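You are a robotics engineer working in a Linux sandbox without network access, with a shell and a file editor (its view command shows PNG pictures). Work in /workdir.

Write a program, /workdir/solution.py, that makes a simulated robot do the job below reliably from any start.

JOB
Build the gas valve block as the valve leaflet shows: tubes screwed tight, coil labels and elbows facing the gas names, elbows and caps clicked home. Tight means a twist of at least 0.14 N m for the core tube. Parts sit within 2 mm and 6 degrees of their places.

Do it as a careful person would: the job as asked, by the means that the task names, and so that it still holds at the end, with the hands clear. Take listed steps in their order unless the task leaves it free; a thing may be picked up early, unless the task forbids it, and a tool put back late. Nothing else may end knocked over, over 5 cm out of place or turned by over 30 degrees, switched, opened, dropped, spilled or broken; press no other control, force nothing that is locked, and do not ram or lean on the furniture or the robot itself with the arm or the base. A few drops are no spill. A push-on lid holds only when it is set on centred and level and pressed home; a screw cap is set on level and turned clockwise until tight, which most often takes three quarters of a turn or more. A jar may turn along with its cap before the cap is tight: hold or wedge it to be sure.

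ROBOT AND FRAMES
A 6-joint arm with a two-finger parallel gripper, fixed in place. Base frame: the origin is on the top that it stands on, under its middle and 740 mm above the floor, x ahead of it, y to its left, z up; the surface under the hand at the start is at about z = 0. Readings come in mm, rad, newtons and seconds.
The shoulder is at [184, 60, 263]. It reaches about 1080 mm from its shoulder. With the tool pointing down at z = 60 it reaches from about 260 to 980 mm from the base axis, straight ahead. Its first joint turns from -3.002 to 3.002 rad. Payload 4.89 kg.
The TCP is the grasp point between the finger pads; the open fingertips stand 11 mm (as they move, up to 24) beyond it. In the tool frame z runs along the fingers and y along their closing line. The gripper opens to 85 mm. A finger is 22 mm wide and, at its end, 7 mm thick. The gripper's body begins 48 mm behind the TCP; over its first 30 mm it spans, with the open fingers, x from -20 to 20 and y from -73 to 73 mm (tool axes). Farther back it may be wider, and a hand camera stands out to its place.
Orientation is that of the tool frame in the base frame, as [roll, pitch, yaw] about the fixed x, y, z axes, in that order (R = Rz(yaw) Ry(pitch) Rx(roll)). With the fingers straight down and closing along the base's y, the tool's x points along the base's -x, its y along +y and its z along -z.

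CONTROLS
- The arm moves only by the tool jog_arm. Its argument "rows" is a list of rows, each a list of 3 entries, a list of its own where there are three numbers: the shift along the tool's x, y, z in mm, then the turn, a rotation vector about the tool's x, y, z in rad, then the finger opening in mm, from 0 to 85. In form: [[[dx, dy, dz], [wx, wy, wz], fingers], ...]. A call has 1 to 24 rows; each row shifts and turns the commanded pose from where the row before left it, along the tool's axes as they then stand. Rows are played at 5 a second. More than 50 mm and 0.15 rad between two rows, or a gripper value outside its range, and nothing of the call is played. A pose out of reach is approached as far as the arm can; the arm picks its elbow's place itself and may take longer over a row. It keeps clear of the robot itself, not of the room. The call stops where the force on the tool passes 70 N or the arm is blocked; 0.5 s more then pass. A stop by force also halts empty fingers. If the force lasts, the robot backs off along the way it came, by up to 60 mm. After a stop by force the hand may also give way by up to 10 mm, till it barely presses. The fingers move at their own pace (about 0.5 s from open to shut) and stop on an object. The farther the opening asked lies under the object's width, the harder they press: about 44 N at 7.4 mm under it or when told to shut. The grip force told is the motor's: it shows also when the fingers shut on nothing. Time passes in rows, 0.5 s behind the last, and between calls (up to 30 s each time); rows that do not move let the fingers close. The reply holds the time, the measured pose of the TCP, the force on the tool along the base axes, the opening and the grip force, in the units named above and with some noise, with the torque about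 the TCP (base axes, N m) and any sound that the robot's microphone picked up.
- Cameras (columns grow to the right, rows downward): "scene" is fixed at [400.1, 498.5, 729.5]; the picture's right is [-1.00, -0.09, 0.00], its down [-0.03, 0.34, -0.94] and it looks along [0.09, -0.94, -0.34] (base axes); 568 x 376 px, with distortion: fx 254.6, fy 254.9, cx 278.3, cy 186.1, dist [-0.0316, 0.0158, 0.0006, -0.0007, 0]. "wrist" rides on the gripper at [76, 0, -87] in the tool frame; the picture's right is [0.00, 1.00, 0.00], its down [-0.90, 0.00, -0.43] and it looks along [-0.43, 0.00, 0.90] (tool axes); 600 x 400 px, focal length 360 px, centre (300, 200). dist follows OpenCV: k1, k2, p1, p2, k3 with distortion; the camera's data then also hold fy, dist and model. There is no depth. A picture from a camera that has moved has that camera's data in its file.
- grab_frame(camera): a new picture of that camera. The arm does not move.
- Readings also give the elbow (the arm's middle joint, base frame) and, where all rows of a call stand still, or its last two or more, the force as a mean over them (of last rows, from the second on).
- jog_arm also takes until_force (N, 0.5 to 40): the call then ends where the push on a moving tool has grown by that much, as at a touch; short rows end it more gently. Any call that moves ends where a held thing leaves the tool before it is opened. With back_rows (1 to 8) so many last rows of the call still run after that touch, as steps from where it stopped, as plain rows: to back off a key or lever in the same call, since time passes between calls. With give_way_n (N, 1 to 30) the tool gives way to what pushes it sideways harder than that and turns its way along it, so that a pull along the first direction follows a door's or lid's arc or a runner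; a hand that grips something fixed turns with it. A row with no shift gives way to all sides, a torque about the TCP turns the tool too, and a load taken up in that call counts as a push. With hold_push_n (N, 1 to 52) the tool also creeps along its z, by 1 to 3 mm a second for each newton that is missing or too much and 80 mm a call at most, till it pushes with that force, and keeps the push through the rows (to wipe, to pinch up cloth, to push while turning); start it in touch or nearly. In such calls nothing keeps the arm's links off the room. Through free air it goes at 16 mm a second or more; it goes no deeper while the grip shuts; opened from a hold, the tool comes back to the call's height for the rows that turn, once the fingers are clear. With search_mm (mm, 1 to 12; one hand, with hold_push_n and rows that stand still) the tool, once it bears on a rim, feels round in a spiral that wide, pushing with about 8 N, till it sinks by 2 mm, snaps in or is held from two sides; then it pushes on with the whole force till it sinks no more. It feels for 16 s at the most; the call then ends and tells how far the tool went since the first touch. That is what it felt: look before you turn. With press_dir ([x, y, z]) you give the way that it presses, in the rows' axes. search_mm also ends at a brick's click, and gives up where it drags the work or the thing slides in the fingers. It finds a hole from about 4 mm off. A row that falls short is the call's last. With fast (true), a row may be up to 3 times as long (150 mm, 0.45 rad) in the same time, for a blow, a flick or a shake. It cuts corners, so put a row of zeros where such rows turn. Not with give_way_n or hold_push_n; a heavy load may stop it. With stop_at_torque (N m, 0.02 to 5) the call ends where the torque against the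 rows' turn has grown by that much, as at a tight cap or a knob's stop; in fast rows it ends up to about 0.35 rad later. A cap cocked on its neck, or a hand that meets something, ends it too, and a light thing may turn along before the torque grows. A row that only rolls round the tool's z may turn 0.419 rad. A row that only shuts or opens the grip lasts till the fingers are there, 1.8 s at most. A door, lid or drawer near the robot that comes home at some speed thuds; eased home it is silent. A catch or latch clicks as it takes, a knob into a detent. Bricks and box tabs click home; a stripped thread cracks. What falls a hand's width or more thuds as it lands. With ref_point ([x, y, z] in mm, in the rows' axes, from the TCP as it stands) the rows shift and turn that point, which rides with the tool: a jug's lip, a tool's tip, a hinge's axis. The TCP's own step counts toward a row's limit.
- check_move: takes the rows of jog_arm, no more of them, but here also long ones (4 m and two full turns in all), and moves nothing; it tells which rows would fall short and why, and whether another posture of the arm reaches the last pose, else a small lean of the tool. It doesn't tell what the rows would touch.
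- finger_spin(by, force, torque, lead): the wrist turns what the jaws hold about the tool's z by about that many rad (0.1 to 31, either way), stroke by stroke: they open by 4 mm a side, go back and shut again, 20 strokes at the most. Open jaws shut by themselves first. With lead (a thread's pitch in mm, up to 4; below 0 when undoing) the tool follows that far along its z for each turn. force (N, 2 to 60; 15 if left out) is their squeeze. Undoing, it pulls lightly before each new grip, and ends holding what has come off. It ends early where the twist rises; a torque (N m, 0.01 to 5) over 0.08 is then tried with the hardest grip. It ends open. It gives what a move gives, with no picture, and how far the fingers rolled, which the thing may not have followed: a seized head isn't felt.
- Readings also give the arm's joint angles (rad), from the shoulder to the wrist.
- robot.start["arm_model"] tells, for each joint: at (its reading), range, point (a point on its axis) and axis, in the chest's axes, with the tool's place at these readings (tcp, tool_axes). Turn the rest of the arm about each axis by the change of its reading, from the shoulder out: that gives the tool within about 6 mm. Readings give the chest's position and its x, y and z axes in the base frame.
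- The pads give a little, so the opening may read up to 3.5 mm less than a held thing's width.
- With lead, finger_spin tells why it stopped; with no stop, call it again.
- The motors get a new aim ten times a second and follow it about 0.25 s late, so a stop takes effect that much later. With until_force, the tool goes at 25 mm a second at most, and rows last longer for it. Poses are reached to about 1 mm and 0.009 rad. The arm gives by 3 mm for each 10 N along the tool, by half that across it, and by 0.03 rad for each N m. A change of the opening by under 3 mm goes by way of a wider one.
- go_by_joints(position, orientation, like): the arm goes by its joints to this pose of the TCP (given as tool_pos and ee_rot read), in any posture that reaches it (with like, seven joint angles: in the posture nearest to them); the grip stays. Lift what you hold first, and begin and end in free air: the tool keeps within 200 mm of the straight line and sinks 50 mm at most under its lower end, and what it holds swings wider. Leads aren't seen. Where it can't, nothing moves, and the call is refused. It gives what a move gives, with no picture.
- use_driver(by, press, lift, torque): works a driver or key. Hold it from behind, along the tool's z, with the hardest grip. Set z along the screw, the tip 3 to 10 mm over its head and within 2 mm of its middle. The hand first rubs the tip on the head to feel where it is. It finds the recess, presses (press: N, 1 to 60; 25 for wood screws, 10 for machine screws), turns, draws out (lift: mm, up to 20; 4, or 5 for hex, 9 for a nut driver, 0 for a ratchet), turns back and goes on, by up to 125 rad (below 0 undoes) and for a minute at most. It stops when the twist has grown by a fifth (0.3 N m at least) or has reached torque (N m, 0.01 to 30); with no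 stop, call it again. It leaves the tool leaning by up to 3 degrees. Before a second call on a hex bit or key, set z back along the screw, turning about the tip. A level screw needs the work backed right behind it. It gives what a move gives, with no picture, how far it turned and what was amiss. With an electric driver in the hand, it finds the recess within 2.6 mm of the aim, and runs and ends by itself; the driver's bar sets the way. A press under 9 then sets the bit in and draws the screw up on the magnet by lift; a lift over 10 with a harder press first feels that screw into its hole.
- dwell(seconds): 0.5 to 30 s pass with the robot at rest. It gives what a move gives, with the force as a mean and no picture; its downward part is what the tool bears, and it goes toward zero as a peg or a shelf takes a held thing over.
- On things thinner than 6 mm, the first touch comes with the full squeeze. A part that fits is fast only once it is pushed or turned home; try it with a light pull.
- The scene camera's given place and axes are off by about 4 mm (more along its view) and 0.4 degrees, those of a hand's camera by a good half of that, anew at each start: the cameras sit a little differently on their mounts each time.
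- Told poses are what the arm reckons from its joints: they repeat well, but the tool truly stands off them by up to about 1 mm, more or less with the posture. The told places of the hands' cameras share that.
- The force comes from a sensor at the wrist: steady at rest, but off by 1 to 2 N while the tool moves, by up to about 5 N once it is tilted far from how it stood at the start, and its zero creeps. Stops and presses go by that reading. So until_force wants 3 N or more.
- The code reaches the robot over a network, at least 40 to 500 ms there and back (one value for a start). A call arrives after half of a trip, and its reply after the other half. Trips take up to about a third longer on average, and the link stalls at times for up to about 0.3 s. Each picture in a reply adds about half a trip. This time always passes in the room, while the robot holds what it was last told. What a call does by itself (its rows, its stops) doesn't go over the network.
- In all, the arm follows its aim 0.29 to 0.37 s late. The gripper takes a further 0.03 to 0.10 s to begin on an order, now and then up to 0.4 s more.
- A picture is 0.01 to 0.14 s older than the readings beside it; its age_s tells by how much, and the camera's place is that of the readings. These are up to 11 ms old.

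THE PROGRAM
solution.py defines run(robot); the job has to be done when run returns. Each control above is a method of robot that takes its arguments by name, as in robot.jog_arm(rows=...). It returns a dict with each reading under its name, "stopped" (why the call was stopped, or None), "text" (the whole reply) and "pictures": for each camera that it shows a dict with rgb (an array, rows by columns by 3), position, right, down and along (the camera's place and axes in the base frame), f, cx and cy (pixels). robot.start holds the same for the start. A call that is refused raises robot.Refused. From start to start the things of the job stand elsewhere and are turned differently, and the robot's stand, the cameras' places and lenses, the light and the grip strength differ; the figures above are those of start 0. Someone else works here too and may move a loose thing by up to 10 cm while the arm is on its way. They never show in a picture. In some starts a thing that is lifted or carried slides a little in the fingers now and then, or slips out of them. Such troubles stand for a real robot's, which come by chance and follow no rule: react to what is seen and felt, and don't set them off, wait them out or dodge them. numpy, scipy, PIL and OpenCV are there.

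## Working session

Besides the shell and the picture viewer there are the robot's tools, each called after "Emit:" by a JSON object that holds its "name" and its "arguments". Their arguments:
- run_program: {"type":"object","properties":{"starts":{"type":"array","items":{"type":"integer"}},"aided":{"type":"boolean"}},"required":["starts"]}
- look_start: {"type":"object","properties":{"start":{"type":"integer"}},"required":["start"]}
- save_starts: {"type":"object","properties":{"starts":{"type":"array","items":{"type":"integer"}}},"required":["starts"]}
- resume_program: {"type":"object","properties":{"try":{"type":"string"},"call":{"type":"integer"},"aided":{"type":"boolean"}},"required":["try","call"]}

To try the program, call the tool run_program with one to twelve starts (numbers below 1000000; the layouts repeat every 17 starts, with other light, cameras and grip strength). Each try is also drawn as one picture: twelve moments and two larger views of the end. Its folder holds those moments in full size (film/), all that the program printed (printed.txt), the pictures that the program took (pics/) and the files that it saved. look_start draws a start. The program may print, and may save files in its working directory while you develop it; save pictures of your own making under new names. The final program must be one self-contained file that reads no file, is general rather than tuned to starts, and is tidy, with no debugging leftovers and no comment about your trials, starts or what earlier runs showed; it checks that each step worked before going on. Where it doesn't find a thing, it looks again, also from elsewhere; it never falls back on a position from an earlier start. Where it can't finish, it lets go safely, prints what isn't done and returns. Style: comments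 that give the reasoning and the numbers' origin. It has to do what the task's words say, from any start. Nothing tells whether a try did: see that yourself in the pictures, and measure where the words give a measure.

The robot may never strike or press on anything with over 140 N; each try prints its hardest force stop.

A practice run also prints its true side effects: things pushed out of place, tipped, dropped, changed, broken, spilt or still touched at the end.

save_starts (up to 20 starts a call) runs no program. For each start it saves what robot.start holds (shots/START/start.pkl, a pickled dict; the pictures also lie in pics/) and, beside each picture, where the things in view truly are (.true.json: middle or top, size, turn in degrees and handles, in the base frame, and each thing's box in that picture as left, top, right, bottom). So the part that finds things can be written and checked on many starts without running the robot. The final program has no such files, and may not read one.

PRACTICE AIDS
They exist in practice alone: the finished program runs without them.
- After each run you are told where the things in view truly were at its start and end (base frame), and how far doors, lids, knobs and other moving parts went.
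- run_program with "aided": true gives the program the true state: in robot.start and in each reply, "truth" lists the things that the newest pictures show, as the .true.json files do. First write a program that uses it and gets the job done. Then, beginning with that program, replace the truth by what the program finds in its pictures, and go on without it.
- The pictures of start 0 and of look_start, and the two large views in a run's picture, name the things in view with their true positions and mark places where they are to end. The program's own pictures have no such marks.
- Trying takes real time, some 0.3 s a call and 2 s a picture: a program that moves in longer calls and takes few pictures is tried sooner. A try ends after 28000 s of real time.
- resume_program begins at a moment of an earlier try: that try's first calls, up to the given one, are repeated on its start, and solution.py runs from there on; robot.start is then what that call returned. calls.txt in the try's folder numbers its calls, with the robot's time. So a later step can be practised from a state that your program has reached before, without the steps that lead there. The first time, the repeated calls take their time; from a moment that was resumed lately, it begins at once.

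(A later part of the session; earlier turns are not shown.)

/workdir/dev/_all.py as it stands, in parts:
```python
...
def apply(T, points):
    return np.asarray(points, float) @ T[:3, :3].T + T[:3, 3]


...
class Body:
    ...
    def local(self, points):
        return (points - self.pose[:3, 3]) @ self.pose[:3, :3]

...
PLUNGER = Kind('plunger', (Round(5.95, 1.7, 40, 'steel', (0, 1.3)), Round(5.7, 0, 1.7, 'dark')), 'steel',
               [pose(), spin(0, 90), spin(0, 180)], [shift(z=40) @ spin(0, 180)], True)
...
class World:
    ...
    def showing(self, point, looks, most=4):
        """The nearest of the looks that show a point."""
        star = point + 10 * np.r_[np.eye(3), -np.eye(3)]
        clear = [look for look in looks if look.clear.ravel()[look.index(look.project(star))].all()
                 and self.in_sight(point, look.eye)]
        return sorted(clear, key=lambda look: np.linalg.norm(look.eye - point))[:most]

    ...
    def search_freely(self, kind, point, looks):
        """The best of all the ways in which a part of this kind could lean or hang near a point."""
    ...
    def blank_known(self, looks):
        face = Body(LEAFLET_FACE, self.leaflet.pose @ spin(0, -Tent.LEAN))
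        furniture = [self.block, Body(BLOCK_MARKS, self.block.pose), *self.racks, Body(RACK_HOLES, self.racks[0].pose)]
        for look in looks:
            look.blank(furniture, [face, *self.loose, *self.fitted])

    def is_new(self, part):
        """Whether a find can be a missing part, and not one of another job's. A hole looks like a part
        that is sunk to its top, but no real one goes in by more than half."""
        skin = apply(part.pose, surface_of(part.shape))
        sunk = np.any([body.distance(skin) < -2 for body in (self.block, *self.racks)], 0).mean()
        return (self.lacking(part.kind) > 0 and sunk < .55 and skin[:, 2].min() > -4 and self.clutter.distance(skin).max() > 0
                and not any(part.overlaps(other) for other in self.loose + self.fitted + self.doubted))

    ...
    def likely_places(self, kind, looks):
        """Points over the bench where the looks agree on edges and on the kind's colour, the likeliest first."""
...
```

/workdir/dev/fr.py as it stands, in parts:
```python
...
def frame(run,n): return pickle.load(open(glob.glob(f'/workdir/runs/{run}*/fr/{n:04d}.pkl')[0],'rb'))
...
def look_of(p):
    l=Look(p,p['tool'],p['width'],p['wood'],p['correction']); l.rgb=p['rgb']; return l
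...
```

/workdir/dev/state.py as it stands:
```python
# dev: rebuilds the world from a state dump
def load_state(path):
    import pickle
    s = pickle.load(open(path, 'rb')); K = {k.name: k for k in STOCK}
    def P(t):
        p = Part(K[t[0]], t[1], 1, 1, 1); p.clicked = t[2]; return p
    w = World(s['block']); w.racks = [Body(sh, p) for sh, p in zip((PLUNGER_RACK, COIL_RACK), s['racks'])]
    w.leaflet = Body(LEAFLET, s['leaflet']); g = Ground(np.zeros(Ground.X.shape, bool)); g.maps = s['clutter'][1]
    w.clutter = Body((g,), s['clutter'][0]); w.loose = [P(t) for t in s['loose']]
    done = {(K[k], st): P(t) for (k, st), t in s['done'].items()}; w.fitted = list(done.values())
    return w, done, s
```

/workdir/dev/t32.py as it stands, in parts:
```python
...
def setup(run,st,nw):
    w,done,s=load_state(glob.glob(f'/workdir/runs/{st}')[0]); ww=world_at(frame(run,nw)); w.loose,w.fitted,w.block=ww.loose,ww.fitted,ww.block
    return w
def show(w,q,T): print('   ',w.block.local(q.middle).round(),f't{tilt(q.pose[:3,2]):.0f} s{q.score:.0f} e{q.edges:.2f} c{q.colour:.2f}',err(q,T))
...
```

```bash
cd /workdir; cat src/s4_vision.py; cat src/s3_things.py
```

```text
# ---------------------------------------------------------------------------------------------
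# Pictures, and fitting shapes to them
# ---------------------------------------------------------------------------------------------

def ramp(x, low, high):
    return np.clip((x - low) / (high - low), 0, 1)


def blur(image, sigma):
    return cv2.GaussianBlur(image, (0, 0), sigma)


def sample(image, pixels):
    """The image's values at an array of pixels (two leading axes); zero outside."""
    if not pixels.size:
        return np.zeros(pixels.shape[:2] + image.shape[2:])
    return cv2.remap(image, pixels.astype(np.float32), None, cv2.INTER_LINEAR)


FULL = 127


def packed(image):
    """Values from -1 to 1 as bytes, for a search keeps dozens of pictures."""
    return np.rint(image * FULL).astype(np.int8)


class Picture:
    def __init__(self, frame):
        self.told = self.pose = pose(np.c_[frame['right'], frame['down'], frame['along']], frame['position'])
        self.focal = np.array([frame['f'], frame.get('fy', frame['f'])])
        self.centre = np.array([frame['cx'], frame['cy']]) - .5
        self.distortion = frame.get('dist')
        # Brightness, red over green and blue over green, as logarithms: shadows change only the first.
        logs = np.log(blur(frame['rgb'].astype(np.float32), .7) + 10)
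        self.tones = np.dstack([logs.mean(2), logs[..., 0] - logs[..., 1], logs[..., 2] - logs[..., 1]])
        self.size = np.array(logs.shape[1::-1])

    @property
    def eye(self):
        return self.pose[:3, 3]

    def project(self, points):
        local = (points - self.eye) @ self.pose[:3, :3]
        flat = local[..., :2] / np.maximum(local[..., 2:], 1e-2)
        if self.distortion is not None:
            r2 = np.minimum((flat * flat).sum(-1, keepdims=True), 4)
            flat = flat * (1 + self.distortion[0] * r2 + self.distortion[1] * r2 * r2)
        return np.clip(flat * self.focal + self.centre, -9e3, 9e3)

    def silhouette(self, solids, at, grow):
        """A mask of where these solids show, grown by some mm."""
        mask = np.zeros(self.size[::-1], np.uint8)
        for solid in solids:
            points = surface_of((solid,), 20.)
            points = apply(at, points + grow * np.sign(points - points.mean(0)))
            points = points[(points - self.eye) @ self.pose[:3, 2] > 8]
            if len(points) > 2:
                cv2.fillConvexPoly(mask, cv2.convexHull(np.rint(self.project(points)).astype(np.int32)), 1)
        return mask > 0

    def woody(self):
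        """Pixels in the range of colours that the bench has under any of the lights."""
        return (abs(self.tones[..., 1] - .2) < .16) & (abs(self.tones[..., 2] + .36) < .17)


class Look(Picture):
    """A hand-camera picture with its colour and edge maps. Colours are taken relative to the bench's wood."""

    def __init__(self, frame, tool, opening, wood=None, correction=np.zeros(6)):
        super().__init__(frame)
        self.tool, self.pose = tool, nudged(self.told, correction)
        self.clear = ~self.silhouette(finger_shape(round(opening)), tool, 0.) & ~self.silhouette(STAND.shape, pose(), 2.)
        self.clear[[0, -1]] = self.clear[:, [0, -1]] = False
        woody = self.woody() & self.clear
        own = np.median(self.tones[woody if woody.mean() > .03 else self.clear], 0)
        self.wood = own if wood is None else np.r_[own[0], wood[1:]]
        level, a, b = np.moveaxis(self.tones - self.wood.astype(np.float32), 2, 0)
        # Relative to wood, (a, b) is about (-.16, .27) for anything grey, (0, -.6) for the caps, (0, -.35) for
        # brass, and (.6, .15), (-.8, -.2), (-.5, .75) for the red, green and blue elbows.
        red, green, blue = ramp(a - .3 * np.abs(b), .12, .3), ramp(np.minimum(-a - .6 * b, -a), .15, .4), ramp(b, .38, .55)
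        plain = (1 - red) * (1 - green) * (1 - blue)
        grey = ramp(b, .06, .18) * plain
        dark = ramp(-level, .25, .55) * ramp(b, -.05, .1) * plain
        maps = {'red': red, 'green': green, 'blue': blue, 'yellow': ramp(-b, .08, .25) * plain, 'dark': dark,
                'steel': grey * ramp(level, -.9, -.5), 'light': ramp(level, -.8, -.4) * plain,
                'hole': ramp(-level, .2, .7), 'wood': 1 - ramp(np.hypot(a, b), .09, .17)}
        self.maps = {colour: packed(shown * self.clear) for colour, shown in maps.items()}
        # Edges as doubled angles, so that the channels add up whatever their sign.
        channels = self.tones * np.float32([1, 2, 1.2])
        dx, dy = (cv2.Sobel(channels, cv2.CV_32F, i, 1 - i, scale=1 / 8) for i in (1, 0))
        self.edges = np.dstack([(dx * dx - dy * dy).sum(2), 2 * (dx * dy).sum(2)])
        sharp = self.edges * (self.clear / ((dx * dx + dy * dy).sum(2) + np.float32(FAINT_EDGE ** 2)))[..., None]
        # A coarse search steps by 2 mm, so it gets the edges' directions blurred by half of that.
        soft = blur(sharp, self.focal[0] / max(self.eye[2], 100))
        self.directions = [packed(edges).reshape(-1, 2) for edges in (sharp, soft * self.clear[..., None])]
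        self.counted, self.tones = self.clear.copy(), self.tones.astype(np.float16)

    def shown(self, colour):
        return self.maps[colour] / np.float32(FULL)

    def blank(self, furniture, parts):
        """Makes these parts and the furniture's edges count for nothing, so that only what is new stands out."""
        known = np.zeros(self.clear.shape, np.uint8)
        for body in furniture:
            known.ravel()[self.index(self.project(apply(body.pose, outline(body.shape, body.pose, self)[0])))] = 1
        self.counted &= cv2.dilate(known, np.ones((7, 7), np.uint8)) == 0
        for part in parts:
            self.counted &= ~self.silhouette(part.shape, part.pose, 1.5)
        for image in self.maps.values():
            image *= self.counted
        for edges in self.directions:
            edges *= self.counted.reshape(-1, 1)

    def normals(self, points, ways):
        """The pixels of points on edges, and the edges' normals there."""
        pixels = self.project(points)
        along = unit(self.project(points + .1 * ways) - pixels)
        return pixels, along[:, ::-1] * [-1, 1]

    def index(self, pixels):
        pixels = np.clip(np.rint(pixels), 0, self.size - 1).astype(int)
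        return pixels[..., 1] * self.size[0] + pixels[..., 0]

    def match(self, points, ways, reach):
        """For points on edges: how far (px) the picture's edge lies across each, with what weight, and
        how that distance changes as the point moves."""
        pixels, normals = self.normals(points, ways)
        steps = np.linspace(-2.5, 2.5, 21) * reach
        edges = sample(self.edges, pixels[:, None] + normals[:, None] * steps[:, None])
        strength = np.maximum((edges * doubled(normals)[:, None]).sum(2), 0)
        peak = strength.max(1) + 1e-12
        votes = (strength / peak[:, None]) ** 1.5 * np.exp(-.5 * (steps / reach) ** 2)
        offsets = votes @ steps / (votes.sum(1) + 1e-9)
        weights = peak / (peak + FAINT_EDGE ** 2) * self.clear.ravel()[self.index(pixels)] / (1 + (offsets / reach) ** 2)
        local = (points - self.eye) @ self.pose[:3, :3]
        slopes = np.c_[normals, -(normals * local[:, :2]).sum(1) / local[:, 2]] * self.focal[0] / local[:, 2:]
        return offsets, weights, slopes @ self.pose[:3, :3].T


FAINT_EDGE = .015  # change of the logarithms per pixel; grain and wood figure stay under a third of it
EDGE_STEP, PATCH = 1.5, 2.5  # mm between a model's edge points and between its colour points


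def doubled(normals):
    x, y = normals.T
    return np.float32([x * x - y * y, 2 * x * y]).T


def unhidden(bodies, points, eye):
    """Which points are seen from eye past these bodies."""
    depths = np.array([.6, 1.2, 2.2, 3.5, 5, 7, 10, 13, 17, 21, 26, 32, 39, 47, 56, 66, 78])
    rays = points[:, None] + unit(eye - points)[:, None] * depths[:, None]
    return ~np.any([body.holds(rays).any(1) for body in bodies] + [np.zeros(len(points), bool)], 0)


@lru_cache(4096)
def edges_from(shape, eye):
    """The edge points of a shape that are seen from eye, about evenly spaced in the picture, and their
    directions; all in the shape's frame."""
    points, ways = map(np.vstack, zip(*[solid.edges(np.array(eye), EDGE_STEP) for solid in shape]))
    lengths = np.linalg.norm(np.cross(ways, unit(eye - points)), axis=1)
    kept = np.diff(np.floor(np.cumsum(lengths)), prepend=0) > 0
    points, ways = points[kept], ways[kept]
    seen = unhidden([Body(shape, pose())], points, eye)
    return points[seen], ways[seen]


@lru_cache(4096)
def patches_from(kind, eye):
    """Evenly spread points of a part's skin as seen from eye, in its own frame, and their colours."""
    ray = unit(np.array(eye) - kind.middle)
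    side = unit(cross(ray, np.eye(3)[np.argmin(np.abs(ray))]))
    flat = kind.skin @ np.c_[side, cross(ray, side)] / PATCH
    cells = np.rint(flat)
    near = np.nonzero(np.linalg.norm(flat - cells, axis=1) < .38)[0]
    near = near[np.argsort(-kind.skin[near] @ ray)]
    front = near[np.unique(cells[near] @ [1, 999], return_index=True)[1]]
    return kind.skin[front], kind.colours[front]


def eye_of(at, look, coarse):
    """The camera's place in a thing's frame, rounded so that the views of it can be used again."""
    eye = apply(inverse(at), look.eye)
    return tuple(unit(np.rint(unit(eye - [0, 0, 15]) * 5)) * 260 + [0, 0, 15] if coarse else np.rint(eye / 4) * 4)


def outline(shape, at, look, others=(), coarse=False):
    """The edge points of a shape that a look shows past the other bodies, and their directions."""
    points, ways = edges_from(shape, eye_of(at, look, coarse))
    seen = unhidden(others, apply(at, points), look.eye) if others else slice(None)
    return points[seen], ways[seen]


# How much of its colour a point must show to speak for the part, and what the point then counts. Steel
# mirrors the wood, so little is asked of it; holes may show anything that lies behind them.
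COLOUR_RULES = {'steel': (.25, .5), 'hole': (.4, .7), 'light': (.5, 1.)}


def rate(kind, at, looks, others=(), shifts=np.zeros((1, 3)), coarse=False):
    """How well a part at this pose, moved by each shift, explains the looks.

    Returns the scores (matched edge and colour points less unmatched ones, per look), and the shares
    of matched edges and of the part's telling colour."""
    sums = np.zeros((5, len(shifts)))
    middle = apply(at, kind.middle)
    for look in looks:
        moves = np.rint(look.project(middle + shifts) - look.project(middle)).astype(int) @ [[1], [look.size[0]]]
        points, ways = outline(kind.shape, at, look, others, coarse)
        pixels, normals = look.normals(apply(at, points), ways @ at[:3, :3].T)
        index = look.index(pixels) + moves
        directions = look.directions[coarse].take(index, 0, mode='clip').reshape(len(shifts), -1)
        agree = directions @ doubled(normals).ravel() / FULL
        count = look.counted.take(index, mode='clip').sum(1)
        sums[:3] += agree - .25 * count, agree, count
        patches, colours = patches_from(kind, eye_of(at, look, coarse))
        patches = apply(at, patches)
        seen = unhidden(others, patches, look.eye) if others else True
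        index = look.index(look.project(patches))
        for colour in {solid.colour for solid in kind.shape}:
            own = index[(colours == colour) & seen] + moves
            shown, count = look.maps[colour].take(own, mode='clip').sum(1) / FULL, look.counted.take(own, mode='clip').sum(1)
            least, worth = COLOUR_RULES.get(colour, (.5, 1.))
            sums[0] += worth * (shown - least * count)
            if colour == kind.colour:
                sums[3:] += shown, count
    return sums[0] / len(looks), sums[1] / (sums[2] + 1), sums[3] / (sums[4] + 1)


LEVEL = np.eye(6)[[0, 1, 5]]  # the motions of a thing that lies on a level top: x, y and yaw
FREE = np.eye(6)


def fit(shape, at, looks, motions=LEVEL, others=(), reaches=(3, 2, 2, 1.4, 1.4, 1, 1, 1), coarse=False):
    """Moves a shape by the given motions (rows of shift and turn, base axes) till its edges lie on the looks'."""
    for k, reach in enumerate(reaches):
        if k % 4 == 0:
            outlines = [outline(shape, at, look, others, coarse) for look in looks]
        pivot = apply(at, (shape[0].low + shape[0].high) / 2)
        # The damping stands for a doubt of 1 mm and 0.1 rad per step against about a pixel per point.
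        normal, push = motions @ np.diag([1, 1, 1, 100, 100, 100.]) @ motions.T, np.zeros(len(motions))
        for look, (points, ways) in zip(looks, outlines):
            points = apply(at, points)
            offsets, weights, slopes = look.match(points, ways @ at[:3, :3].T, reach)
            rows = np.c_[slopes, np.cross(points - pivot, slopes)] @ motions.T
            normal += rows.T @ (rows * weights[:, None])
            push += rows.T @ (weights * offsets)
        step = 1.3 * np.linalg.solve(normal, push) @ motions
        at = pose(Rotation.from_rotvec(step[3:]).as_matrix(), pivot + step[:3]) @ shift(*-pivot) @ at
    return at


def matched(shape, at, look, others=()):
    """The share of a shape's edges in view that lie on edges of the look."""
    points, ways = outline(shape, at, look, others)
    points = apply(at, points)
    weights = look.match(points, ways @ at[:3, :3].T, 1.5)[1]
    return weights.sum() / (look.clear.ravel()[look.index(look.project(points))].sum() + 1)


def label_reading(at, looks):
    """Above zero if the coil's "24 V" reads upright, below if upside down, zero if no look shows it.

    The space before the V lies 2.5 mm right of the label's middle, and the 4 as far to the left."""
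    x, z = np.meshgrid(np.linspace(1.6, 3.4, 4), np.linspace(14, 20, 7))
    reading = 0.
    for look in looks:
        ray = apply(inverse(at), look.eye) - (0, -18, 17)
        space, four, blank = (look.project(apply(at, np.dstack([side * x, 0 * x - 18, height])))
                              for side, height in ((1, z), (-1, z), (2, 0 * z + 11)))
        if -ray[1] > .3 * np.linalg.norm(ray) and sample(look.shown('light'), blank).mean() > .7:
            level = np.float32(look.tones[..., 0])
            reading += (sample(level, space) - sample(level, four)).mean()
    return reading


def hole_reading(at, looks):
    """Above zero if the cap's hole is in its underside, below if in its top, zero if no look shows either.

    The hole is darker than the face around it by 0.6 or more (as a logarithm), a plain middle not at all."""
    angles = np.radians(np.arange(0, 360, 30))
    circle, reading = np.c_[np.cos(angles), np.sin(angles), 0 * angles], 0.
    for look, (side, z) in itertools.product(looks, ((-1, 0), (1, CAP.shape[0].end))):
        middle, face = (look.project(apply(at, radius * circle + z * UP))[None] for radius in (2, 8))
        if side * unit(apply(inverse(at), look.eye) - z * UP)[2] > .3 and sample(look.shown('yellow'), face).mean() > .7:
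            level = np.float32(look.tones[..., 0])
            reading -= side * np.clip((sample(level, face) - sample(level, middle)).mean() - .3, -.3, .3)
    return reading


def upright_or_not(kind, at, looks):
    """The pose, turned over if the looks show a coil's label or a cap's hole the wrong way up."""
    reading = {COIL: label_reading, CAP: hole_reading}.get(kind)
    return at @ kind.overturned if reading and reading(at, looks) < -.1 else at


def rated(kind, at, looks, others=()):
    return Part(kind, at, *np.ravel(rate(kind, at, looks, others)))


def clearly_best(parts):
    """The first of these fits, unless one of the freer ones after it explains the looks clearly better."""
    best = max(parts, key=lambda part: part.score)
    return best if best.score > parts[0].score + .1 * abs(parts[0].score) + 2 else parts[0]


def spot_block(pictures, cell=4.):
    """How clearly a green, a red and a blue disc show in a row at the block's height, and its rough pose by them."""
    x, y = np.meshgrid(np.arange(-700, 1100, cell), np.arange(-1000, 1000, cell))
    plan = 0
    for picture in pictures:
        logs = picture.tones * np.float32([0, 1, 1])
        purity = np.dstack([logs[..., k] - np.delete(logs, k, 2).max(2) for k in range(3)])
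        plan += blur(sample(purity, picture.project(np.dstack([x, y, np.full(x.shape, BLOCK_TOP)]))), 4 / cell)

    def seen(k, at, dx, dy):
        move = -apply(at, (dx, dy, 0)) / cell
        return cv2.warpAffine(plan[..., k], np.float32([[1, 0, move[0]], [0, 1, move[1]]]), x.shape[::-1])

    best = (-np.inf, None)
    for yaw in range(0, 360, 4):
        turn = spin(2, yaw)
        score = np.min([seen(k, turn, along, 0) - np.max([seen(k, turn, along + dx, dy).clip(0) for dx, dy in
                                                          ((33, 0), (-33, 0), (0, 30))], 0)
                        for k, along in enumerate(STATIONS.values())], 0)
        i = np.unravel_index(score.argmax(), score.shape)
        if score[i] > best[0]:
            best = (score[i], shift(x[i], y[i]) @ turn @ shift(y=-PORT_Y))
    return best


def calibrate(block, looks, correction):
    """Fits the block's top and the camera's true seat on the hand to looks from several sides and heights.

    Returns the block's pose, the correction to the camera's told pose, and the share of matched edges."""
    for reach in (4, 4, 3, 3, 2, 2, 1.5, 1.5) + (1,) * 10:
        # The block stands at z = 0 within half a millimetre; the camera's told seat is good to a few
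        # millimetres and 0.004 rad. The weights allow for errors that all points share.
        prior = np.r_[0, 0, 300, 0, [.5] * 3, [3e5] * 3]
        normal, push = np.diag(prior + 1), -prior * np.r_[block[:3, 3], 0, correction]
        for look in looks:
            points, ways = outline(BLOCK_MARKS, block, look)
            points = apply(block, points)
            offsets, weights, slopes = look.match(points, ways @ block[:3, :3].T, reach)
            axes = look.pose[:3, :3]
            rows = np.c_[slopes, np.cross(points - block[:3, 3], slopes)[:, 2],
                         -slopes @ axes, -np.cross(points - look.eye, slopes) @ axes]
            normal += rows.T @ (rows * weights[:, None])
            push += rows.T @ (weights * offsets)
        step = 1.2 * np.linalg.solve(normal, push)
        block = shift(*step[:3]) @ block @ spin(2, np.degrees(step[3]))
        correction = correction + step[4:]
        for look in looks:
            look.pose = nudged(look.told, correction)
    return block, correction, np.mean([matched(BLOCK_MARKS, block, look) for look in looks])
# ---------------------------------------------------------------------------------------------
# The things of the job. Sizes are those of the parts, measured in hand-camera pictures.
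# The block's frame: origin on the bench under the middle of its top, x from the green to the blue
# station, y away from the gas names. Each part's frame stands as it does when it is fitted.
# ---------------------------------------------------------------------------------------------

STATIONS = {'green': -66., 'red': 0., 'blue': 66.}
BLOCK_TOP, PORT_Y, BORE_Y = 43., -22., 20.
BLOCK = (Box((-102, -42, 0), (102, 42, BLOCK_TOP)), Box((-120, -56, 0), (120, 60, 8)),
         *(Round(5.5, 8, 13, at=(x, y, 0)) for x in (-111, 111) for y in (-26, 30)))
BLOCK_MARKS = (Box((-102, -42, BLOCK_TOP - .01), (102, 42, BLOCK_TOP)),
               *(Round(radius, BLOCK_TOP, BLOCK_TOP, at=(x, y, 0))
                 for x in STATIONS.values() for radius, y in ((12.9, PORT_Y), (10.15, BORE_Y))))
PLUNGER_RACK = (Box((-80, -90, 0), (80, 90, 19)),)
RACK_HOLES = tuple(Round(radius, 19, 19, at=(x, y, 0)) for x in (-54, 0, 54) for radius, y in ((6.5, -60), (10, 0), (4.5, 60)))
COIL_RACK = (Box((-90, -75, 0), (90, 75, 5)),
             *(Round(radius, 5, top, at=(x, -44, 0)) for x in (-62, 0, 62) for radius, top in ((8, 11.5), (3.7, 16))))
LEAFLET = (Tent(-211, 211),)
LEAFLET_FACE = (Box((-210, 0, 0), (210, .1, 297)),)


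class Kind:
    """A sort of part: its shape, the colour that gives it away, the ways it can lie on a level top, and
    the turns after which it looks much the same."""

    def __init__(self, name, shape, colour, rests, twins, is_round=False):
        self.name, self.shape, self.colour, self.twins, self.is_round = name, shape, colour, twins, is_round
        self.skin = surface_of(shape, 1.2)
        self.colours = np.array([solid.colour for solid in shape])[
            np.argmin([solid.distance(self.skin) - .001 * k for k, solid in enumerate(shape)], 0)]
        self.middle = self.skin[self.colours == colour].mean(0)
        self.rests = [self.laid(turn) for turn in rests]
        self.overturned = shift(z=shape[0].high[2]) @ spin(1, 180)

    def laid(self, turn):
        """The pose with these axes that stands on z = 0 with its middle over the origin."""
        x, y, _ = turn[:3, :3] @ self.middle
        return pose(turn[:3, :3], (-x, -y, -(self.skin @ turn[2, :3]).min()))


def elbow_kind(colour):
    """The origin is where the hose's axis (along -y) meets the stem's (along -z)."""
    shape = (Round(3.9, -23, -9, 'steel'), Round(7, -22, -7, colour, axis=1), Round(7.5, -24.5, -22, 'dark', axis=1),
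             Box((-8, -8, -10), (8, 8, 8), colour, 1.5))
    rests = [spin(1, 90), spin(1, -90), spin(0, 37), spin(0, -90), spin(0, 90), spin(0, 180)]
    return Kind(colour + ' elbow', shape, colour, rests, [spin(1, angle) for angle in (90, 180, 270)])


PLUNGER = Kind('plunger', (Round(5.95, 1.7, 40, 'steel', (0, 1.3)), Round(5.7, 0, 1.7, 'dark')), 'steel',
               [pose(), spin(0, 90), spin(0, 180)], [shift(z=40) @ spin(0, 180)], True)
TUBE = Kind('core tube', (Round(9.3, 0, 6.8, 'yellow'), Round(14.05, 6.8, 18.6, 'yellow'),
                          Round(8.5, 18.6, 51.7, 'steel', (0, 1.3)), Round(4.5, 51.7, 60, 'steel', (0, 1)),
                          Round(6.3, 0, 0, 'hole')), 'yellow', [pose(), spin(0, 99.5)], [], True)
CAP = Kind('cap', (Round(11.1, 0, 12.5, 'yellow', (0, 1.3)), Round(5, 0, 0, 'hole')), 'yellow',
           [pose(), spin(0, 90), spin(0, 180)], [shift(z=12.5) @ spin(0, 180)], True)
COIL = Kind('coil', (Box((-16, -18, 0), (16, 18, 34), 'dark', 1.5), Box((-10.5, 17, 5), (10.5, 21, 29), 'dark'),
                     *(Box((x - .6, 21, 14.5), (x + .6, 29, 20.5), 'yellow') for x in (-6.9, 0, 6.9)),
                     Box((-12, -18.05, 8.5), (12, -18, 25.5), 'light'), Round(9.5, 0, 0, 'hole'), Round(9.5, 34, 34, 'hole')),
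            'dark', [pose(), spin(1, 180), spin(1, 90), spin(1, -90), spin(0, 90), spin(0, -53), spin(0, -127)],
            [shift(z=17) @ pose(turn) @ shift(z=-17) for turn in Rotation.create_group('O').as_matrix()])
ELBOWS = {colour: elbow_kind(colour) for colour in STATIONS}
STOCK = {COIL: 3, **{kind: 1 for kind in ELBOWS.values()}, TUBE: 3, CAP: 3, PLUNGER: 3}


class Part(Body):
    """A part at a pose, with the score and the shares of its edges and colour that the pictures bore out."""

    def __init__(self, kind, at, score=0., edges=0., colour=0.):
        super().__init__(kind.shape, at)
        self.kind, self.score, self.edges, self.colour = kind, score, edges, colour
        self.clicked, self.misses = False, 0

    @property
    def plausible(self):
        return self.edges > .52 and self.colour > .1

    @property
    def middle(self):
        return apply(self.pose, self.hull.middle)

    def overlaps(self, other):
        return other.distance(apply(self.pose, np.vstack([surface_of(self.shape), self.kind.middle]))).min() < -2.5


# The robot's own foot in the base frame: a raised plate, the camera mast and the first joint's housing.
STAND = Body((Box((-120, -215, 65), (152, 130, 97)), Round(36, 0, 1200, at=(-82, -166, 0)),
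              Round(80, 0, 330, at=(60, 0, 0))), pose())
```

```bash
cd /workdir; cat src/s1_geom.py src/s2_shapes.py src/s7_arm.py
```

```text
import itertools
from collections import namedtuple
from contextlib import suppress
from copy import copy
from functools import lru_cache

import cv2
import numpy as np
from scipy import ndimage
from scipy.spatial.transform import Rotation

# ---------------------------------------------------------------------------------------------
# Poses (4 x 4 matrices, mm) and the arm's kinematics
# ---------------------------------------------------------------------------------------------

UP = np.array([0., 0., 1.])


def pose(turn=np.eye(3), at=(0, 0, 0)):
    T = np.eye(4)
    T[:3, :3], T[:3, 3] = turn, at
    return T


def shift(x=0., y=0., z=0.):
    return pose(at=(x, y, z))


def spin(axis, degrees):
    """A turn about the x (0), y (1) or z (2) axis."""
    T = np.eye(4)
    i, j = (axis + 1) % 3, (axis + 2) % 3
    T[i, i] = T[j, j] = np.cos(np.radians(degrees))
    T[j, i] = np.sin(np.radians(degrees))
    T[i, j] = -T[j, i]
    return T


def inverse(T):
    return pose(T[:3, :3].T, -T[:3, :3].T @ T[:3, 3])


def apply(T, points):
    return np.asarray(points, float) @ T[:3, :3].T + T[:3, 3]


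def unit(v):
    return v / (np.linalg.norm(v, axis=-1, keepdims=True) + 1e-12)


def cross(a, b):
    """For single vectors, where numpy's own is slow."""
    return np.array([a[1] * b[2] - a[2] * b[1], a[2] * b[0] - a[0] * b[2], a[0] * b[1] - a[1] * b[0]])


def turn_between(A, B):
    """The rotation vector that takes pose A's axes to pose B's, in A's axes."""
    return Rotation.from_matrix(A[:3, :3].T @ B[:3, :3]).as_rotvec()


def nudged(T, step):
    """T shifted by step[:3] and turned by step[3:], both in its own axes."""
    return T @ pose(Rotation.from_rotvec(step[3:]).as_matrix(), step[:3])


def pointed(T, axis):
    """T turned about its origin, by as little as will do, to have its z along a unit vector."""
    normal = cross(T[:3, 2], axis)
    angle = np.arctan2(np.linalg.norm(normal), T[:3, 2] @ axis)
    return pose(Rotation.from_rotvec(angle * unit(normal)).as_matrix() @ T[:3, :3], T[:3, 3])


def apart(A, B):
    return np.linalg.norm(A[:3, 3] - B[:3, 3])


def tilt(axis):
    """The angle in degrees between a unit vector and the vertical."""
    return np.degrees(np.arccos(np.clip(axis[2], -1, 1)))


# Link lengths and joint ranges as robot.start["arm_model"] gives them. Plans stay 0.1 rad inside the
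# ranges, and more at the elbow, since a stretched arm follows a straight line badly.
SHOULDER = np.array([60., 0., 263.])
UPPER_ARM, FOREARM, SIDEWAYS, WRIST, HAND = 425., 392., 134., 100., 242.
JOINT_RANGES = np.array([[-2.97, -1.66, 0., -1.15, 0.2, -3.05], [2.97, 1.95, 2.86, 4.76, 2.94, 3.05]])
PLAN_RANGES = JOINT_RANGES + [[.1, .1, .25, .1, .15, .1], [-.1, -.1, -.1, -.1, -.15, -.1]]


def within(q, ranges):
    return ((q >= ranges[0]) & (q <= ranges[1])).all()


def arm_axes(q1):
    """The level directions along and across the arm's plane."""
    return np.array([np.cos(q1), np.sin(q1), 0.]), np.array([-np.sin(q1), np.cos(q1), 0.])


def joints_for(tool):
    """The six joint angles for a tool pose, elbow up as at the start; None if out of reach."""
    ahead = tool[:3, 2]
    wrist = tool[:3, 3] - HAND * ahead - SHOULDER
    radius = np.hypot(wrist[0], wrist[1])
    if radius < SIDEWAYS + 25:
        return None
    q1 = np.arctan2(wrist[1], wrist[0]) - np.arcsin(SIDEWAYS / radius)
    along, across = arm_axes(q1)
    link = unit(cross(ahead, across))
    x, z = (wrist - WRIST * link) @ along, wrist[2] - WRIST * link[2]
    bend = (x * x + z * z - UPPER_ARM ** 2 - FOREARM ** 2) / (2 * UPPER_ARM * FOREARM)
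    if abs(bend) > 1.02:
        return None
    q3 = np.arccos(np.clip(bend, -1, 1))
    q2 = np.arctan2(x, z) - np.arctan2(FOREARM * np.sin(q3), UPPER_ARM + FOREARM * bend)
    q4 = q2 + q3 + np.arctan2(link[2], link @ along)
    q5 = np.arccos(np.clip(ahead @ across, -1, 1))
    q = np.array([q1, q2, q3, q4, q5, np.arctan2(tool[:3, 1] @ link, -tool[:3, 0] @ link)])
    return q if within(q, JOINT_RANGES) else None


def arm_at(q):
    """The tool pose for joint angles q, and the links as (one end, other end, radius)."""
    along, across = arm_axes(q[0])
    elbow = SHOULDER + UPPER_ARM * (np.sin(q[1]) * along + np.cos(q[1]) * UP)
    knuckle = elbow + FOREARM * (np.sin(q[1] + q[2]) * along + np.cos(q[1] + q[2]) * UP)
    link = np.cos(q[3] - q[1] - q[2]) * along + np.sin(q[3] - q[1] - q[2]) * UP
    ahead = np.cos(q[4]) * across + np.sin(q[4]) * cross(across, link)
    wrist = knuckle + SIDEWAYS * across + WRIST * link
    x = -link * np.cos(q[5]) - cross(ahead, link) * np.sin(q[5])
    tool = pose(np.c_[x, cross(ahead, x), ahead], wrist + HAND * ahead)
    links = [(SHOULDER + 138 * across, elbow + 138 * across, 72), (elbow + 138 * across, elbow, 72),
             (elbow, knuckle, 55), (knuckle - 20 * across, knuckle + SIDEWAYS * across, 56),
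             (wrist - 130 * link, wrist, 56), (wrist - 30 * ahead, wrist + 90 * ahead, 52),
             (knuckle - 35 * across, knuckle + 35 * across, 72)]
    return tool, links


# The hand camera's pose on the tool, from the robot's description (x right, y down, z ahead).
CAMERA = pose(np.array([[0, 1, 0], [-.9026, 0, -.4305], [-.4305, 0, .9026]]).T, (76, 0, -87))


def view_pose(target, distance, azimuth, slant, roll=0):
    """The tool pose that has the camera look at target from an azimuth, slant degrees off the vertical."""
    camera = pose(at=target) @ spin(2, azimuth - 90) @ spin(0, -slant) @ shift(z=distance) @ spin(0, 180)
    return camera @ spin(2, roll) @ inverse(CAMERA)
# ---------------------------------------------------------------------------------------------
# Solids. A shape is a tuple of them; it serves both to find a thing in pictures and to keep clear of it.
# ---------------------------------------------------------------------------------------------

class Box:
    WAYS = np.repeat(np.eye(3), 4, 0)
    CORNERS = np.array([np.roll([0., a, b], k) for k in range(3) for a in (-1, 1) for b in (-1, 1)])

    def __init__(self, low, high, colour='', bevel=0.):
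        self.low, self.high = np.array(low, float), np.array(high, float)
        self.middle, self.half = (self.low + self.high) / 2, (self.high - self.low) / 2
        self.colour, self.bevel = colour, bevel

    def distance(self, points):
        out = np.abs(points - self.middle) - (self.half - self.bevel)
        return np.linalg.norm(np.maximum(out, 0), axis=-1) + np.minimum(out.max(-1), 0) - self.bevel

    def surface(self, step):
        grid = np.stack(np.meshgrid(*[np.linspace(-1, 1, 2 + int(2 * h / step)) for h in self.half]), -1)
        grid = grid.reshape(-1, 3)
        return self.middle + self.half * grid[np.abs(grid).max(1) == 1]

    def edges(self, eye, step):
        """Points on the edges and the edges' directions."""
        cores = self.middle + self.CORNERS * (self.half - self.bevel)
        # A rounded edge shows its outline where one face is seen, and its crest where both are.
        out = unit(np.cross(self.WAYS, eye - cores))
        out *= np.sign((out * self.CORNERS).sum(1, keepdims=True))
        out = np.where((out * self.CORNERS).min(1, keepdims=True) < 0, unit(self.CORNERS), out)
        halves = self.WAYS @ self.half - 1.5 * self.bevel
        counts = (2 * halves / step + .3).astype(int)
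        edge = np.repeat(np.arange(12), counts)
        along = ((np.arange(len(edge)) - (np.cumsum(counts) - counts)[edge] + .5) / counts[edge] * 2 - 1) * halves[edge]
        return (cores + self.bevel * out)[edge] + along[:, None] * self.WAYS[edge], self.WAYS[edge]


class Round:
    """A cylinder along the x (0), y (1) or z (2) axis, with chamfered ends."""

    def __init__(self, radius, start, end, colour='', chamfers=(0, 0), at=(0, 0, 0), axis=2):
        self.radius, self.start, self.end, self.colour, self.chamfers = radius, start, end, colour, chamfers
        self.at = np.array(at, float)
        self.a, self.u, self.v = np.roll(np.eye(3), -axis, 0)
        self.low = self.at + start * self.a - radius * (self.u + self.v)
        self.high = self.at + end * self.a + radius * (self.u + self.v)
        self.rings = {(radius, start + chamfers[0]), (radius, end - chamfers[1]),
                      (radius - chamfers[0], start), (radius - chamfers[1], end)}

    def distance(self, points):
        local = points - self.at
        z, out = local @ self.a, np.hypot(local @ self.u, local @ self.v) - self.radius
        beyond = np.maximum(self.start - z, z - self.end)
        plain = np.hypot(np.maximum(out, 0), np.maximum(beyond, 0)) + np.minimum(np.maximum(out, beyond), 0)
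        slope = out + np.maximum(self.start + self.chamfers[0] - z, z - self.end + self.chamfers[1])
        return np.maximum(plain, slope * np.sqrt(.5))

    def ring(self, radius, z, step):
        angles = np.linspace(0, 2 * np.pi, max(8, int(2 * np.pi * radius / step)), endpoint=False)[:, None]
        cos, sin = np.cos(angles), np.sin(angles)
        return self.at + z * self.a + radius * (cos * self.u + sin * self.v), cos * self.v - sin * self.u

    def surface(self, step):
        heights = np.linspace(self.start, self.end, 2 + int((self.end - self.start) / step))
        rings = [(self.radius, z) for z in heights]
        rings += itertools.product(np.arange(self.radius - step, 0, -step), (self.start, self.end))
        return np.vstack([self.ring(radius, z, step)[0] for radius, z in rings])

    def edges(self, eye, step):
        """Points on the rims and on the outline as seen from eye, and the edges' directions."""
        points, ways = map(list, zip(*[self.ring(radius, z, step) for radius, z in sorted(self.rings)]))
        x, y = (eye - self.at) @ self.u, (eye - self.at) @ self.v
        start, length = self.start + self.chamfers[0], self.end - self.start - sum(self.chamfers)
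        if np.hypot(x, y) > self.radius and length > 1:
            count = max(1, int(length / step))
            line = self.at + np.outer(start + length * (np.arange(count) + .5) / count, self.a)
            for angle in np.arctan2(y, x) + np.array([-1, 1]) * np.arccos(self.radius / np.hypot(x, y)):
                points.append(line + self.radius * (np.cos(angle) * self.u + np.sin(angle) * self.v))
                ways.append(np.tile(self.a, (count, 1)))
        return np.vstack(points), np.vstack(ways)


class Tent:
    """A leaflet card that leans back from its foot at y = 0; all behind its face counts as solid."""
    LEAN = 27.

    def __init__(self, left, right):
        self.low, self.high = np.array([left, 0., 0.]), np.array([right, 200., 267.])
        self.box = Box(self.low, self.high)

    def distance(self, points):
        return np.maximum(self.box.distance(points), points @ -spin(0, -self.LEAN)[:3, 1])


class Ground:
    """A grid over the bench in the block's frame. Its covered cells make a solid: unknown things that
    count as 90 mm tall, and as tall as the leaflet along the back of the bench."""
    CELL = 2.
    X, Y = np.meshgrid(np.arange(-700, 760, CELL), np.arange(-420, 400, CELL))
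    low, high = np.array([-700., -420., 0.]), np.array([760., 400., 270.])

    def __init__(self, covered):
        self.maps = [(self.CELL * (ndimage.distance_transform_edt(~cells) - 1), height)
                     for cells, height in ((covered, 90), (covered & (self.Y > 150), 270)) if cells.any()]

    @classmethod
    def points(cls, frame, height=0.):
        return apply(frame, np.dstack([cls.X, cls.Y, np.full(cls.X.shape, height)]))

    def distance(self, points):
        cells = np.rint((points[..., :2] - self.low[:2]) / self.CELL).astype(int)
        i, j = cells[..., 1].clip(0, self.X.shape[0] - 1), cells[..., 0].clip(0, self.X.shape[1] - 1)
        return np.min([np.maximum(flat[i, j], points[..., 2] - height) for flat, height in self.maps]
                      + [np.full(i.shape, 999.)], 0)


def distance_to(shape, points):
    return np.min([solid.distance(points) for solid in shape], 0)


@lru_cache(None)
def surface_of(shape, step=4.):
    points = np.vstack([solid.surface(step) for solid in shape])
    return points[distance_to(shape, points) > -.5]


def fingertip(opening):
    """How far the fingertips stand beyond the TCP: they swing on 57.5 mm links, from 11 mm when open."""
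    return np.sqrt(57.5 ** 2 - (opening / 2 - 5.7) ** 2) - 33


PAD_HALF = 11.  # half a finger's width
HAND_BODY = (Box((-20, -45, -105), (20, 45, -48)), Round(40, -150, -78), Box((-56, -20, -128), (-30, 20, -88)),
             Box((54, -22, -112), (98, 22, -65)), Box((30, -10, -135), (80, 10, -95)))


@lru_cache(None)
def finger_shape(opening):
    """Pads, finger backs and links, as measured in pictures of the gripper; the pads come first."""
    y, tip = opening / 2, fingertip(opening)
    # Half the width, how far out, and from where to where along the tool.
    boxes = ((PAD_HALF, y + 7.5, tip - 38, tip), (9, y + 15, tip - 40, tip - 10), (9, y + 21, tip - 45, tip - 24),
             (9, y + 27, tip - 50, tip - 35), (20, y + 15, -50, tip - 37), (14.5, y + 32, -50, tip - 44),
             (14.5, 44 + .7 * y, -50, tip - 53), (14.5, 56 + .4 * y, -105, -48))
    return tuple(Box((-half, min(side * y, side * out), back), (half, max(side * y, side * out), front))
                 for half, out, back, front in boxes for side in (-1, 1))


@lru_cache(None)
def hand_balls(opening):
    """The hand's surface as points, each with a margin that grows with the doubt about that part's size."""
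    fingers = finger_shape(opening)
    groups = [(surface_of(fingers[:4], 4.), 0.), (surface_of(fingers[4:], 8.), .5), (surface_of(HAND_BODY, 10.), 4.)]
    return np.vstack([p for p, _ in groups]), np.concatenate([np.full(len(p), margin) for p, margin in groups])


class Body:
    """A shape at a pose."""

    def __init__(self, shape, at):
        self.shape, self.pose = shape, at
        low, high = np.min([s.low for s in shape], 0), np.max([s.high for s in shape], 0)
        self.hull = Box(low, high)

    def local(self, points):
        return (points - self.pose[:3, 3]) @ self.pose[:3, :3]

    def distance(self, points):
        return distance_to(self.shape, self.local(points))

    def holds(self, points):
        """Which of the points lie inside."""
        local = self.local(points)
        inside = (np.abs(local - self.hull.middle) < self.hull.half).all(-1)
        if inside.any():
            inside[inside] = distance_to(self.shape, local[inside]) < -.12
        return inside

    def gap(self, points, radii, enough):
        """The least distance to balls of these radii, or enough if it is more."""
        local = self.local(points)
        near = (np.abs(local - self.hull.middle) - self.hull.half).max(1) - radii < enough
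        return min(enough, (distance_to(self.shape, local[near]) - radii[near]).min()) if near.any() else enough
# ---------------------------------------------------------------------------------------------
# Moving the arm
# ---------------------------------------------------------------------------------------------

class Mishap(Exception):
    """A step did not go as planned."""


MOST_ROWS = 24
TOUCH = 6.  # N: clear of the force reading's error while moving, and too little to shift a part in the fingers


class Arm:
    def __init__(self, robot):
        self.robot, self.reading = robot, robot.start
        self.aim, self.opening = self.tool, 85.
        self.held, self.held_width, self.clicked = None, 0., False

    @property
    def tool(self):
        return pose(Rotation.from_euler('xyz', self.reading['ee_rot']).as_matrix(), self.reading['tool_pos'])

    @property
    def width(self):
        return max(0., self.reading['width'])

    def rows(self, poses):
        return [[apply(inverse(a), b[:3, 3]).tolist(), turn_between(a, b).tolist(), float(self.opening)]
                for a, b in zip([self.aim, *poses], poses)]

    def call(self, control, **arguments):
        """Runs one of the robot's controls and returns why it stopped, if it did."""
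        try:
            self.reading = control(**arguments)
        except self.robot.Refused as refusal:
            raise Mishap(f'a move was refused: {refusal}')
        self.aim, heard = self.tool, str(self.reading.get('heard'))
        if 'snap' in heard or 'pop' in heard:
            self.clicked = heard.rfind('snap') > heard.rfind('pop')
        if self.held and (self.width < self.held_width - 5 or 'left the tool' in str(self.reading['stopped'])):
            self.held = None
            # If the loss has not stopped this move it stops the next, so that is made one that does not matter.
            self.follow([self.aim @ shift(z=-1), self.aim])
            raise Mishap('the part slipped out')
        if 'leant on' in self.reading['text']:
            raise Mishap('the arm touched something')
        return self.reading['stopped']

    def follow(self, poses, **options):
        """Plays the poses as rows and returns why it stopped, if it did."""
        for first in range(0, len(poses), MOST_ROWS):
            some = poses[first:first + MOST_ROWS]
            stopped = self.call(self.robot.jog_arm, rows=self.rows(some), **options)
            if stopped:
                return stopped
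            self.aim = some[-1]
        return None

    def move(self, poses, **options):
        stopped = self.follow(poses, **options)
        if stopped:
            raise Mishap(f'a move was stopped: {stopped}')

    def slide(self, goal, step=20., force=TOUCH):
        """Goes straight to a pose, or till it touches something, and returns how far short it ends."""
        self.follow(line(self.aim, goal, step, .05), until_force=force)
        return apart(self.tool, goal)

    def settle_at(self, goal):
        """Ends a move in free air. Stops leave the commanded pose a little off the one kept here, so the
        last step is reckoned from the measured pose."""
        self.aim = self.tool
        self.move(line(self.aim, goal, 20.) + [goal] * 2)

    def fingers(self, opening):
        self.opening = opening
        self.move([self.aim] * 2)

    def can_follow(self, poses):
        some = poses[::-int(np.ceil(len(poses) / MOST_ROWS))][::-1]
        try:
            return 'would fall short' not in self.robot.check_move(rows=self.rows(some))
        except self.robot.Refused:
            return False

    def travel(self, bodies, goal, opening=None):
        """Goes round the bodies to a pose, with the narrower of the old and the new opening on the way."""
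        width = self.width if self.held else min(self.opening, opening)
        for path in itertools.islice(routes(bodies, self.aim, goal, width, self.held), 8):
            if self.can_follow(path):
                self.opening = 0. if self.held else width
                self.move(path)
                self.opening = 0. if self.held else opening
                self.settle_at(goal)
                return True
        return False

    def feel(self):
        """Feels round for the hole, pressing straight down."""
        self.follow([self.aim] * 3, hold_push_n=10, search_mm=3, press_dir=(-self.tool[2, :3]).tolist())
        self.aim = self.tool

    def press(self, force):
        """Presses down from up to 8 mm above till it bears this force; the arm gives by 0.3 mm a newton."""
        self.slide(shift(z=-8 - .3 * force) @ self.aim, 1.5, force)

    def back_off(self, distance=HOVER):
        """Draws back along the fingers, but not to the end of the arm's reach."""
        way = (self.aim @ shift(z=-back) for back in np.arange(5, distance + 1, 5))
        way = list(itertools.takewhile(lambda tool: clearance([], tool, 0, strict=False) > 0, way))
        if way:
            self.slide(way[-1], force=15)
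```

```bash
cd /workdir; cat dev/t32.py dev/resume.py dev/inject.py dev/build.py; cat /tmp/sab.py
```

```text
# replay a hunt: t32.py RUN state_glob frame_for_world frames kind
from fr import *
exec(open('/workdir/dev/state.py').read())
def setup(run,st,nw):
    w,done,s=load_state(glob.glob(f'/workdir/runs/{st}')[0]); ww=world_at(frame(run,nw)); w.loose,w.fitted,w.block=ww.loose,ww.fitted,ww.block
    return w
def show(w,q,T): print('   ',w.block.local(q.middle).round(),f't{tilt(q.pose[:3,2]):.0f} s{q.score:.0f} e{q.edges:.2f} c{q.colour:.2f}',err(q,T))
def replay(w,run,ns,kind):
    fs=[frame(run,n) for n in ns]; L=[look_of(f) for f in fs]; w.blank_known(L); T=[x for f in fs for x in f['truth']]
    for f in (w.lying,w.fallen):
        t=time.time(); r=f(kind,L); print(f.__name__,kind.name,ns,f'{time.time()-t:.0f}s')
        for q in r[:4]: show(w,q,T)
if __name__=='__main__':
    R='025_start175'; S='023_start175/st/*cap*'
    replay(setup(R,S,44),R,(20,24,28,32,36,40,44),CAP)
    replay(setup(R,S,98),R,(74,78,82,86,90,94,98),CAP)
    replay(setup(R,S,152),R,(128,132,136,140,144,148,152),CAP)
    R='023_start164'; S='023_start164/st/*plunger*'
    replay(setup(R,S,127),R,(103,107,111,115,119,123,127),PLUNGER)
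# dev: continue from a state dump, after some sabotage (STATE and sabotage are defined in the file that follows)
def _resume(self):
    w, done, s = load_state(STATE); self.world, self.done, self.wood, self.correction = w, done, s['wood'], s['correction']
    self.arm.opening = s['opening']
    sabotage(self)
Job.get_to_know = _resume
_inspect = Job.inspect
def _build(self):
    self.get_to_know(); steps = []
    for k, stage in enumerate(STAGES[:LAST + 1]):
        steps += stage
        if all(step in self.done for step in steps): continue
        for _ in range(4):
            for step in steps:
                if step not in self.done: self.fill(*step)
            self.inspect()
            if len(self.done) == len(steps): break
        else: raise Mishap('a part cannot be made to sit right')
Job.build = _build
def lay(job, part, rest, up=0, spot=None):
    w = job.world; spot = free_spot(w) if spot is None else spot
    poses = [shift(*spot + up * UP) @ spin(2, yaw) @ rest @ spin(2, t) for yaw in range(0, 360, 30) for t in range(0, 360, 45 if part.kind.is_round else 360)]
    tg = Target([p for p in poses if handy(w, part, p)], 0., 0.)
    job.carry(part, plan_moves(w, part, tg, job.arm.aim)[0], tg, False); return w.loose[-1]
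def drop_at(job, part, at):
    w = job.world; tg = Target(turned_copies(part.kind, w.block.pose @ at), 0., 0.)
    m = plan_moves(w, part, tg, job.arm.aim)[0]; tool = job.pick(part, m); job.arm.move(line(tool, shift(z=55) @ tool)); job.travel(m.place)
    job.arm.held = None; job.arm.fingers(job.arm.width + 8); job.arm.fingers(0.); job.recover()
# ---- dev only: lets go of parts on the way, to practise the recovery ----
_RATE = .22
_travel = Arm.travel
def _drop(self, bodies, goal, opening=None):
    if 'rng' not in _S: _S['rng'] = np.random.default_rng(int(abs(self.robot.start['pictures']['wrist']['rgb'].astype(int).sum()))); _S['drops'] = 0
    rng = _S['rng']
    if self.held and _S['drops'] < 5 and rng.random() < _RATE:
        path = next(routes(bodies, self.aim, goal, self.width, self.held), None)
        if path:
            _S['drops'] += 1
            k = min(len(path), int(rng.random() * 1.25 * len(path)) + 1)
            self.move(path[:k]); held = self.held; self.held = None
            log('INJECT', held.kind.name, _b((self.tool @ held.pose)[:3, 3]), f'{k}/{len(path)}'); _print('INJECT', held.kind.name, _b((self.tool @ held.pose)[:3, 3]))
            self.fingers(self.width + 8); self.fingers(0.)
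            raise Mishap('the part slipped out')
    return _travel(self, bodies, goal, opening)
Arm.travel = _drop
import sys,glob,os
def source(extra=()):
    return '\n\n'.join(open(f).read().rstrip('\n')+'\n' for f in sorted(glob.glob('/workdir/src/s*.py'))+list(extra))
def load(g,extra=()):
    open('/workdir/dev/_all.py','w').write(source(extra))
    exec(compile(source(extra),'/workdir/dev/_all.py','exec'),g)
if __name__=='__main__':
    open('/workdir/solution.py','w').write(source(sys.argv[1:]))
STATE = '/workdir/runs/023_start175/st/0420_cap_green.pkl'
LAST = 4
def sabotage(job):
    w = job.world; caps = [p for p in w.loose if p.kind is CAP]
    try: lay(job, caps[0], CAP.rests[1], 9)
    except Mishap: job.recover()
    drop_at(job, caps[1], shift(33, 14, 98))
    drop_at(job, caps[2], shift(-36, -4, 98))
```

```bash
cd /workdir; export OMP_NUM_THREADS=1; python dev/build.py; cd dev; cat fr.py state.py; cat > t33.py <<'E'
from t32 import *
R='023_start164'; S='023_start164/st/*plunger*'
w=setup(R,S,127); ns=(103,107,111,115,119,123,127)
fs=[frame(R,n) for n in ns]; L=[look_of(f) for f in fs]; w.blank_known(L); T=[x for f in fs for x in f['truth']]
print([(p.kind.name,w.block.local(p.middle).round()) for p in w.loose+w.fitted if p.kind is PLUNGER])
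P=w.likely_places(PLUNGER,L)
for p in P[:30]: print(w.block.local(p).round(),len(w.showing(p,L)))
q=w.search_freely(PLUNGER,apply(w.block.pose,(-59,-34,63)),L); show(w,q,T); print(w.is_new(q))
E
python t33.py
```

```text
import sys,os; sys.path.insert(0,'/workdir/dev')
import build,pickle,glob,time
build.load(globals())
np.set_printoptions(precision=2,suppress=True,linewidth=200,legacy='1.25')
K={k.name:k for k in STOCK}
NAME={'coil':'valve coil','plunger':'valve plunger','cap':'coil cap','core tube':'core tube',**{c+' elbow':c+' hose elbow' for c in STATIONS}}
def frame(run,n): return pickle.load(open(glob.glob(f'/workdir/runs/{run}*/fr/{n:04d}.pkl')[0],'rb'))
def frames(run): return (dict(pickle.load(open(f,'rb')),run=f.split('/')[3]) for f in sorted(glob.glob(f'/workdir/runs/{run}*/fr/*.pkl')))
def look_of(p):
    l=Look(p,p['tool'],p['width'],p['wood'],p['correction']); l.rgb=p['rgb']; return l
def world_at(p):
    w=World(p['block'])
    for name,at,fitted in p['parts']: (w.fitted if fitted else w.loose).append(Part(K[name],at))
    return w
def overlay(l,items,k=2):
    im=cv2.resize(l.rgb[...,::-1],None,fx=k,fy=k,interpolation=cv2.INTER_CUBIC)
    for shape,at,*rest in items:
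        pts,_=outline(shape,at,l,*rest)
        for q in (l.project(apply(at,pts))+.5)*k: cv2.circle(im,tuple(q.astype(int)),1,(0,0,255),-1)
    return im

def world_full(run,p):
    w=world_at(p); f=f'/workdir/v/map_{run}.pkl'
    if not os.path.exists(f):
        fs=[q for q in frames(run) if q['wood'] is not None][:12]
        for q in fs: q['correction']=p['correction']
        w.map_bench([look_of(q) for q in fs])
        pickle.dump(([r.pose for r in w.racks],w.leaflet.pose,w.clutter.shape[0].maps),open(f,'wb'))
    r,l,m=pickle.load(open(f,'rb')); g=Ground(np.zeros((2,2),bool)) if 0 else Ground.__new__(Ground); g.maps=m
    w.racks=[Body(PLUNGER_RACK,r[0]),Body(COIL_RACK,r[1])]; w.leaflet=Body(LEAFLET,l); w.clutter=Body((g,),w.block.pose)
    return w
def err(part,truth):
    c=[x for x in truth if x['name']==NAME[part.kind.name]]
    if not c: return 'none'
    x=min(c,key=lambda x:np.linalg.norm(part.middle-x['centre']))
    return f"err {(part.middle-x['centre']).round(1)} tilt {tilt(part.pose[:3,2]):.0f}/{x['tilt']}"
# dev: rebuilds the world from a state dump
def load_state(path):
    import pickle
    s = pickle.load(open(path, 'rb')); K = {k.name: k for k in STOCK}
    def P(t):
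        p = Part(K[t[0]], t[1], 1, 1, 1); p.clicked = t[2]; return p
    w = World(s['block']); w.racks = [Body(sh, p) for sh, p in zip((PLUNGER_RACK, COIL_RACK), s['racks'])]
    w.leaflet = Body(LEAFLET, s['leaflet']); g = Ground(np.zeros(Ground.X.shape, bool)); g.maps = s['clutter'][1]
    w.clutter = Body((g,), s['clutter'][0]); w.loose = [P(t) for t in s['loose']]
    done = {(K[k], st): P(t) for (k, st), t in s['done'].items()}; w.fitted = list(done.values())
    return w, done, s
[('plunger', array([-328., -115.,   20.])), ('plunger', array([-66.,  20.,  47.]))]
[-50. -35.  50.] 4
[  5. -45.  25.] 4
[-80. -45.  15.] 4
[ 70. -45.  20.] 4
[ 45. -45.  20.] 4
[-0. 20. 45.] 4
[65. 20. 45.] 4
[  0. -20.  50.] 4
[-170.   15.   20.] 4
[ 65. -25.  60.] 4
[-15. -50. 100.] 4
[ 20. -50. 100.] 4
[ 65. -30. 105.] 4
[ 10. -25.  95.] 4
[-220.   15.   25.] 4
[-65.  35.  40.] 4
[170.  20.  10.] 4
[-110.    5.   15.] 4
[235.  20.   5.] 4
[-175.   -5.  105.] 3
[-280.   20.   20.] 4
[180.  -0.  10.] 4
[-185.  -75.   10.] 4
[ 25. -85. 105.] 4
[-130.  -45.  105.] 4
[-110.   45.   10.] 3
[-130.  -10.  105.] 4
[ 65.   5. 105.] 4
[150.  10.  65.] 4
[180.  85.   5.] 4
    [-59. -33.  63.] t0 s32 e0.65 c0.86 err [-0.8  1.3  0.3] tilt 0/0
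True
```

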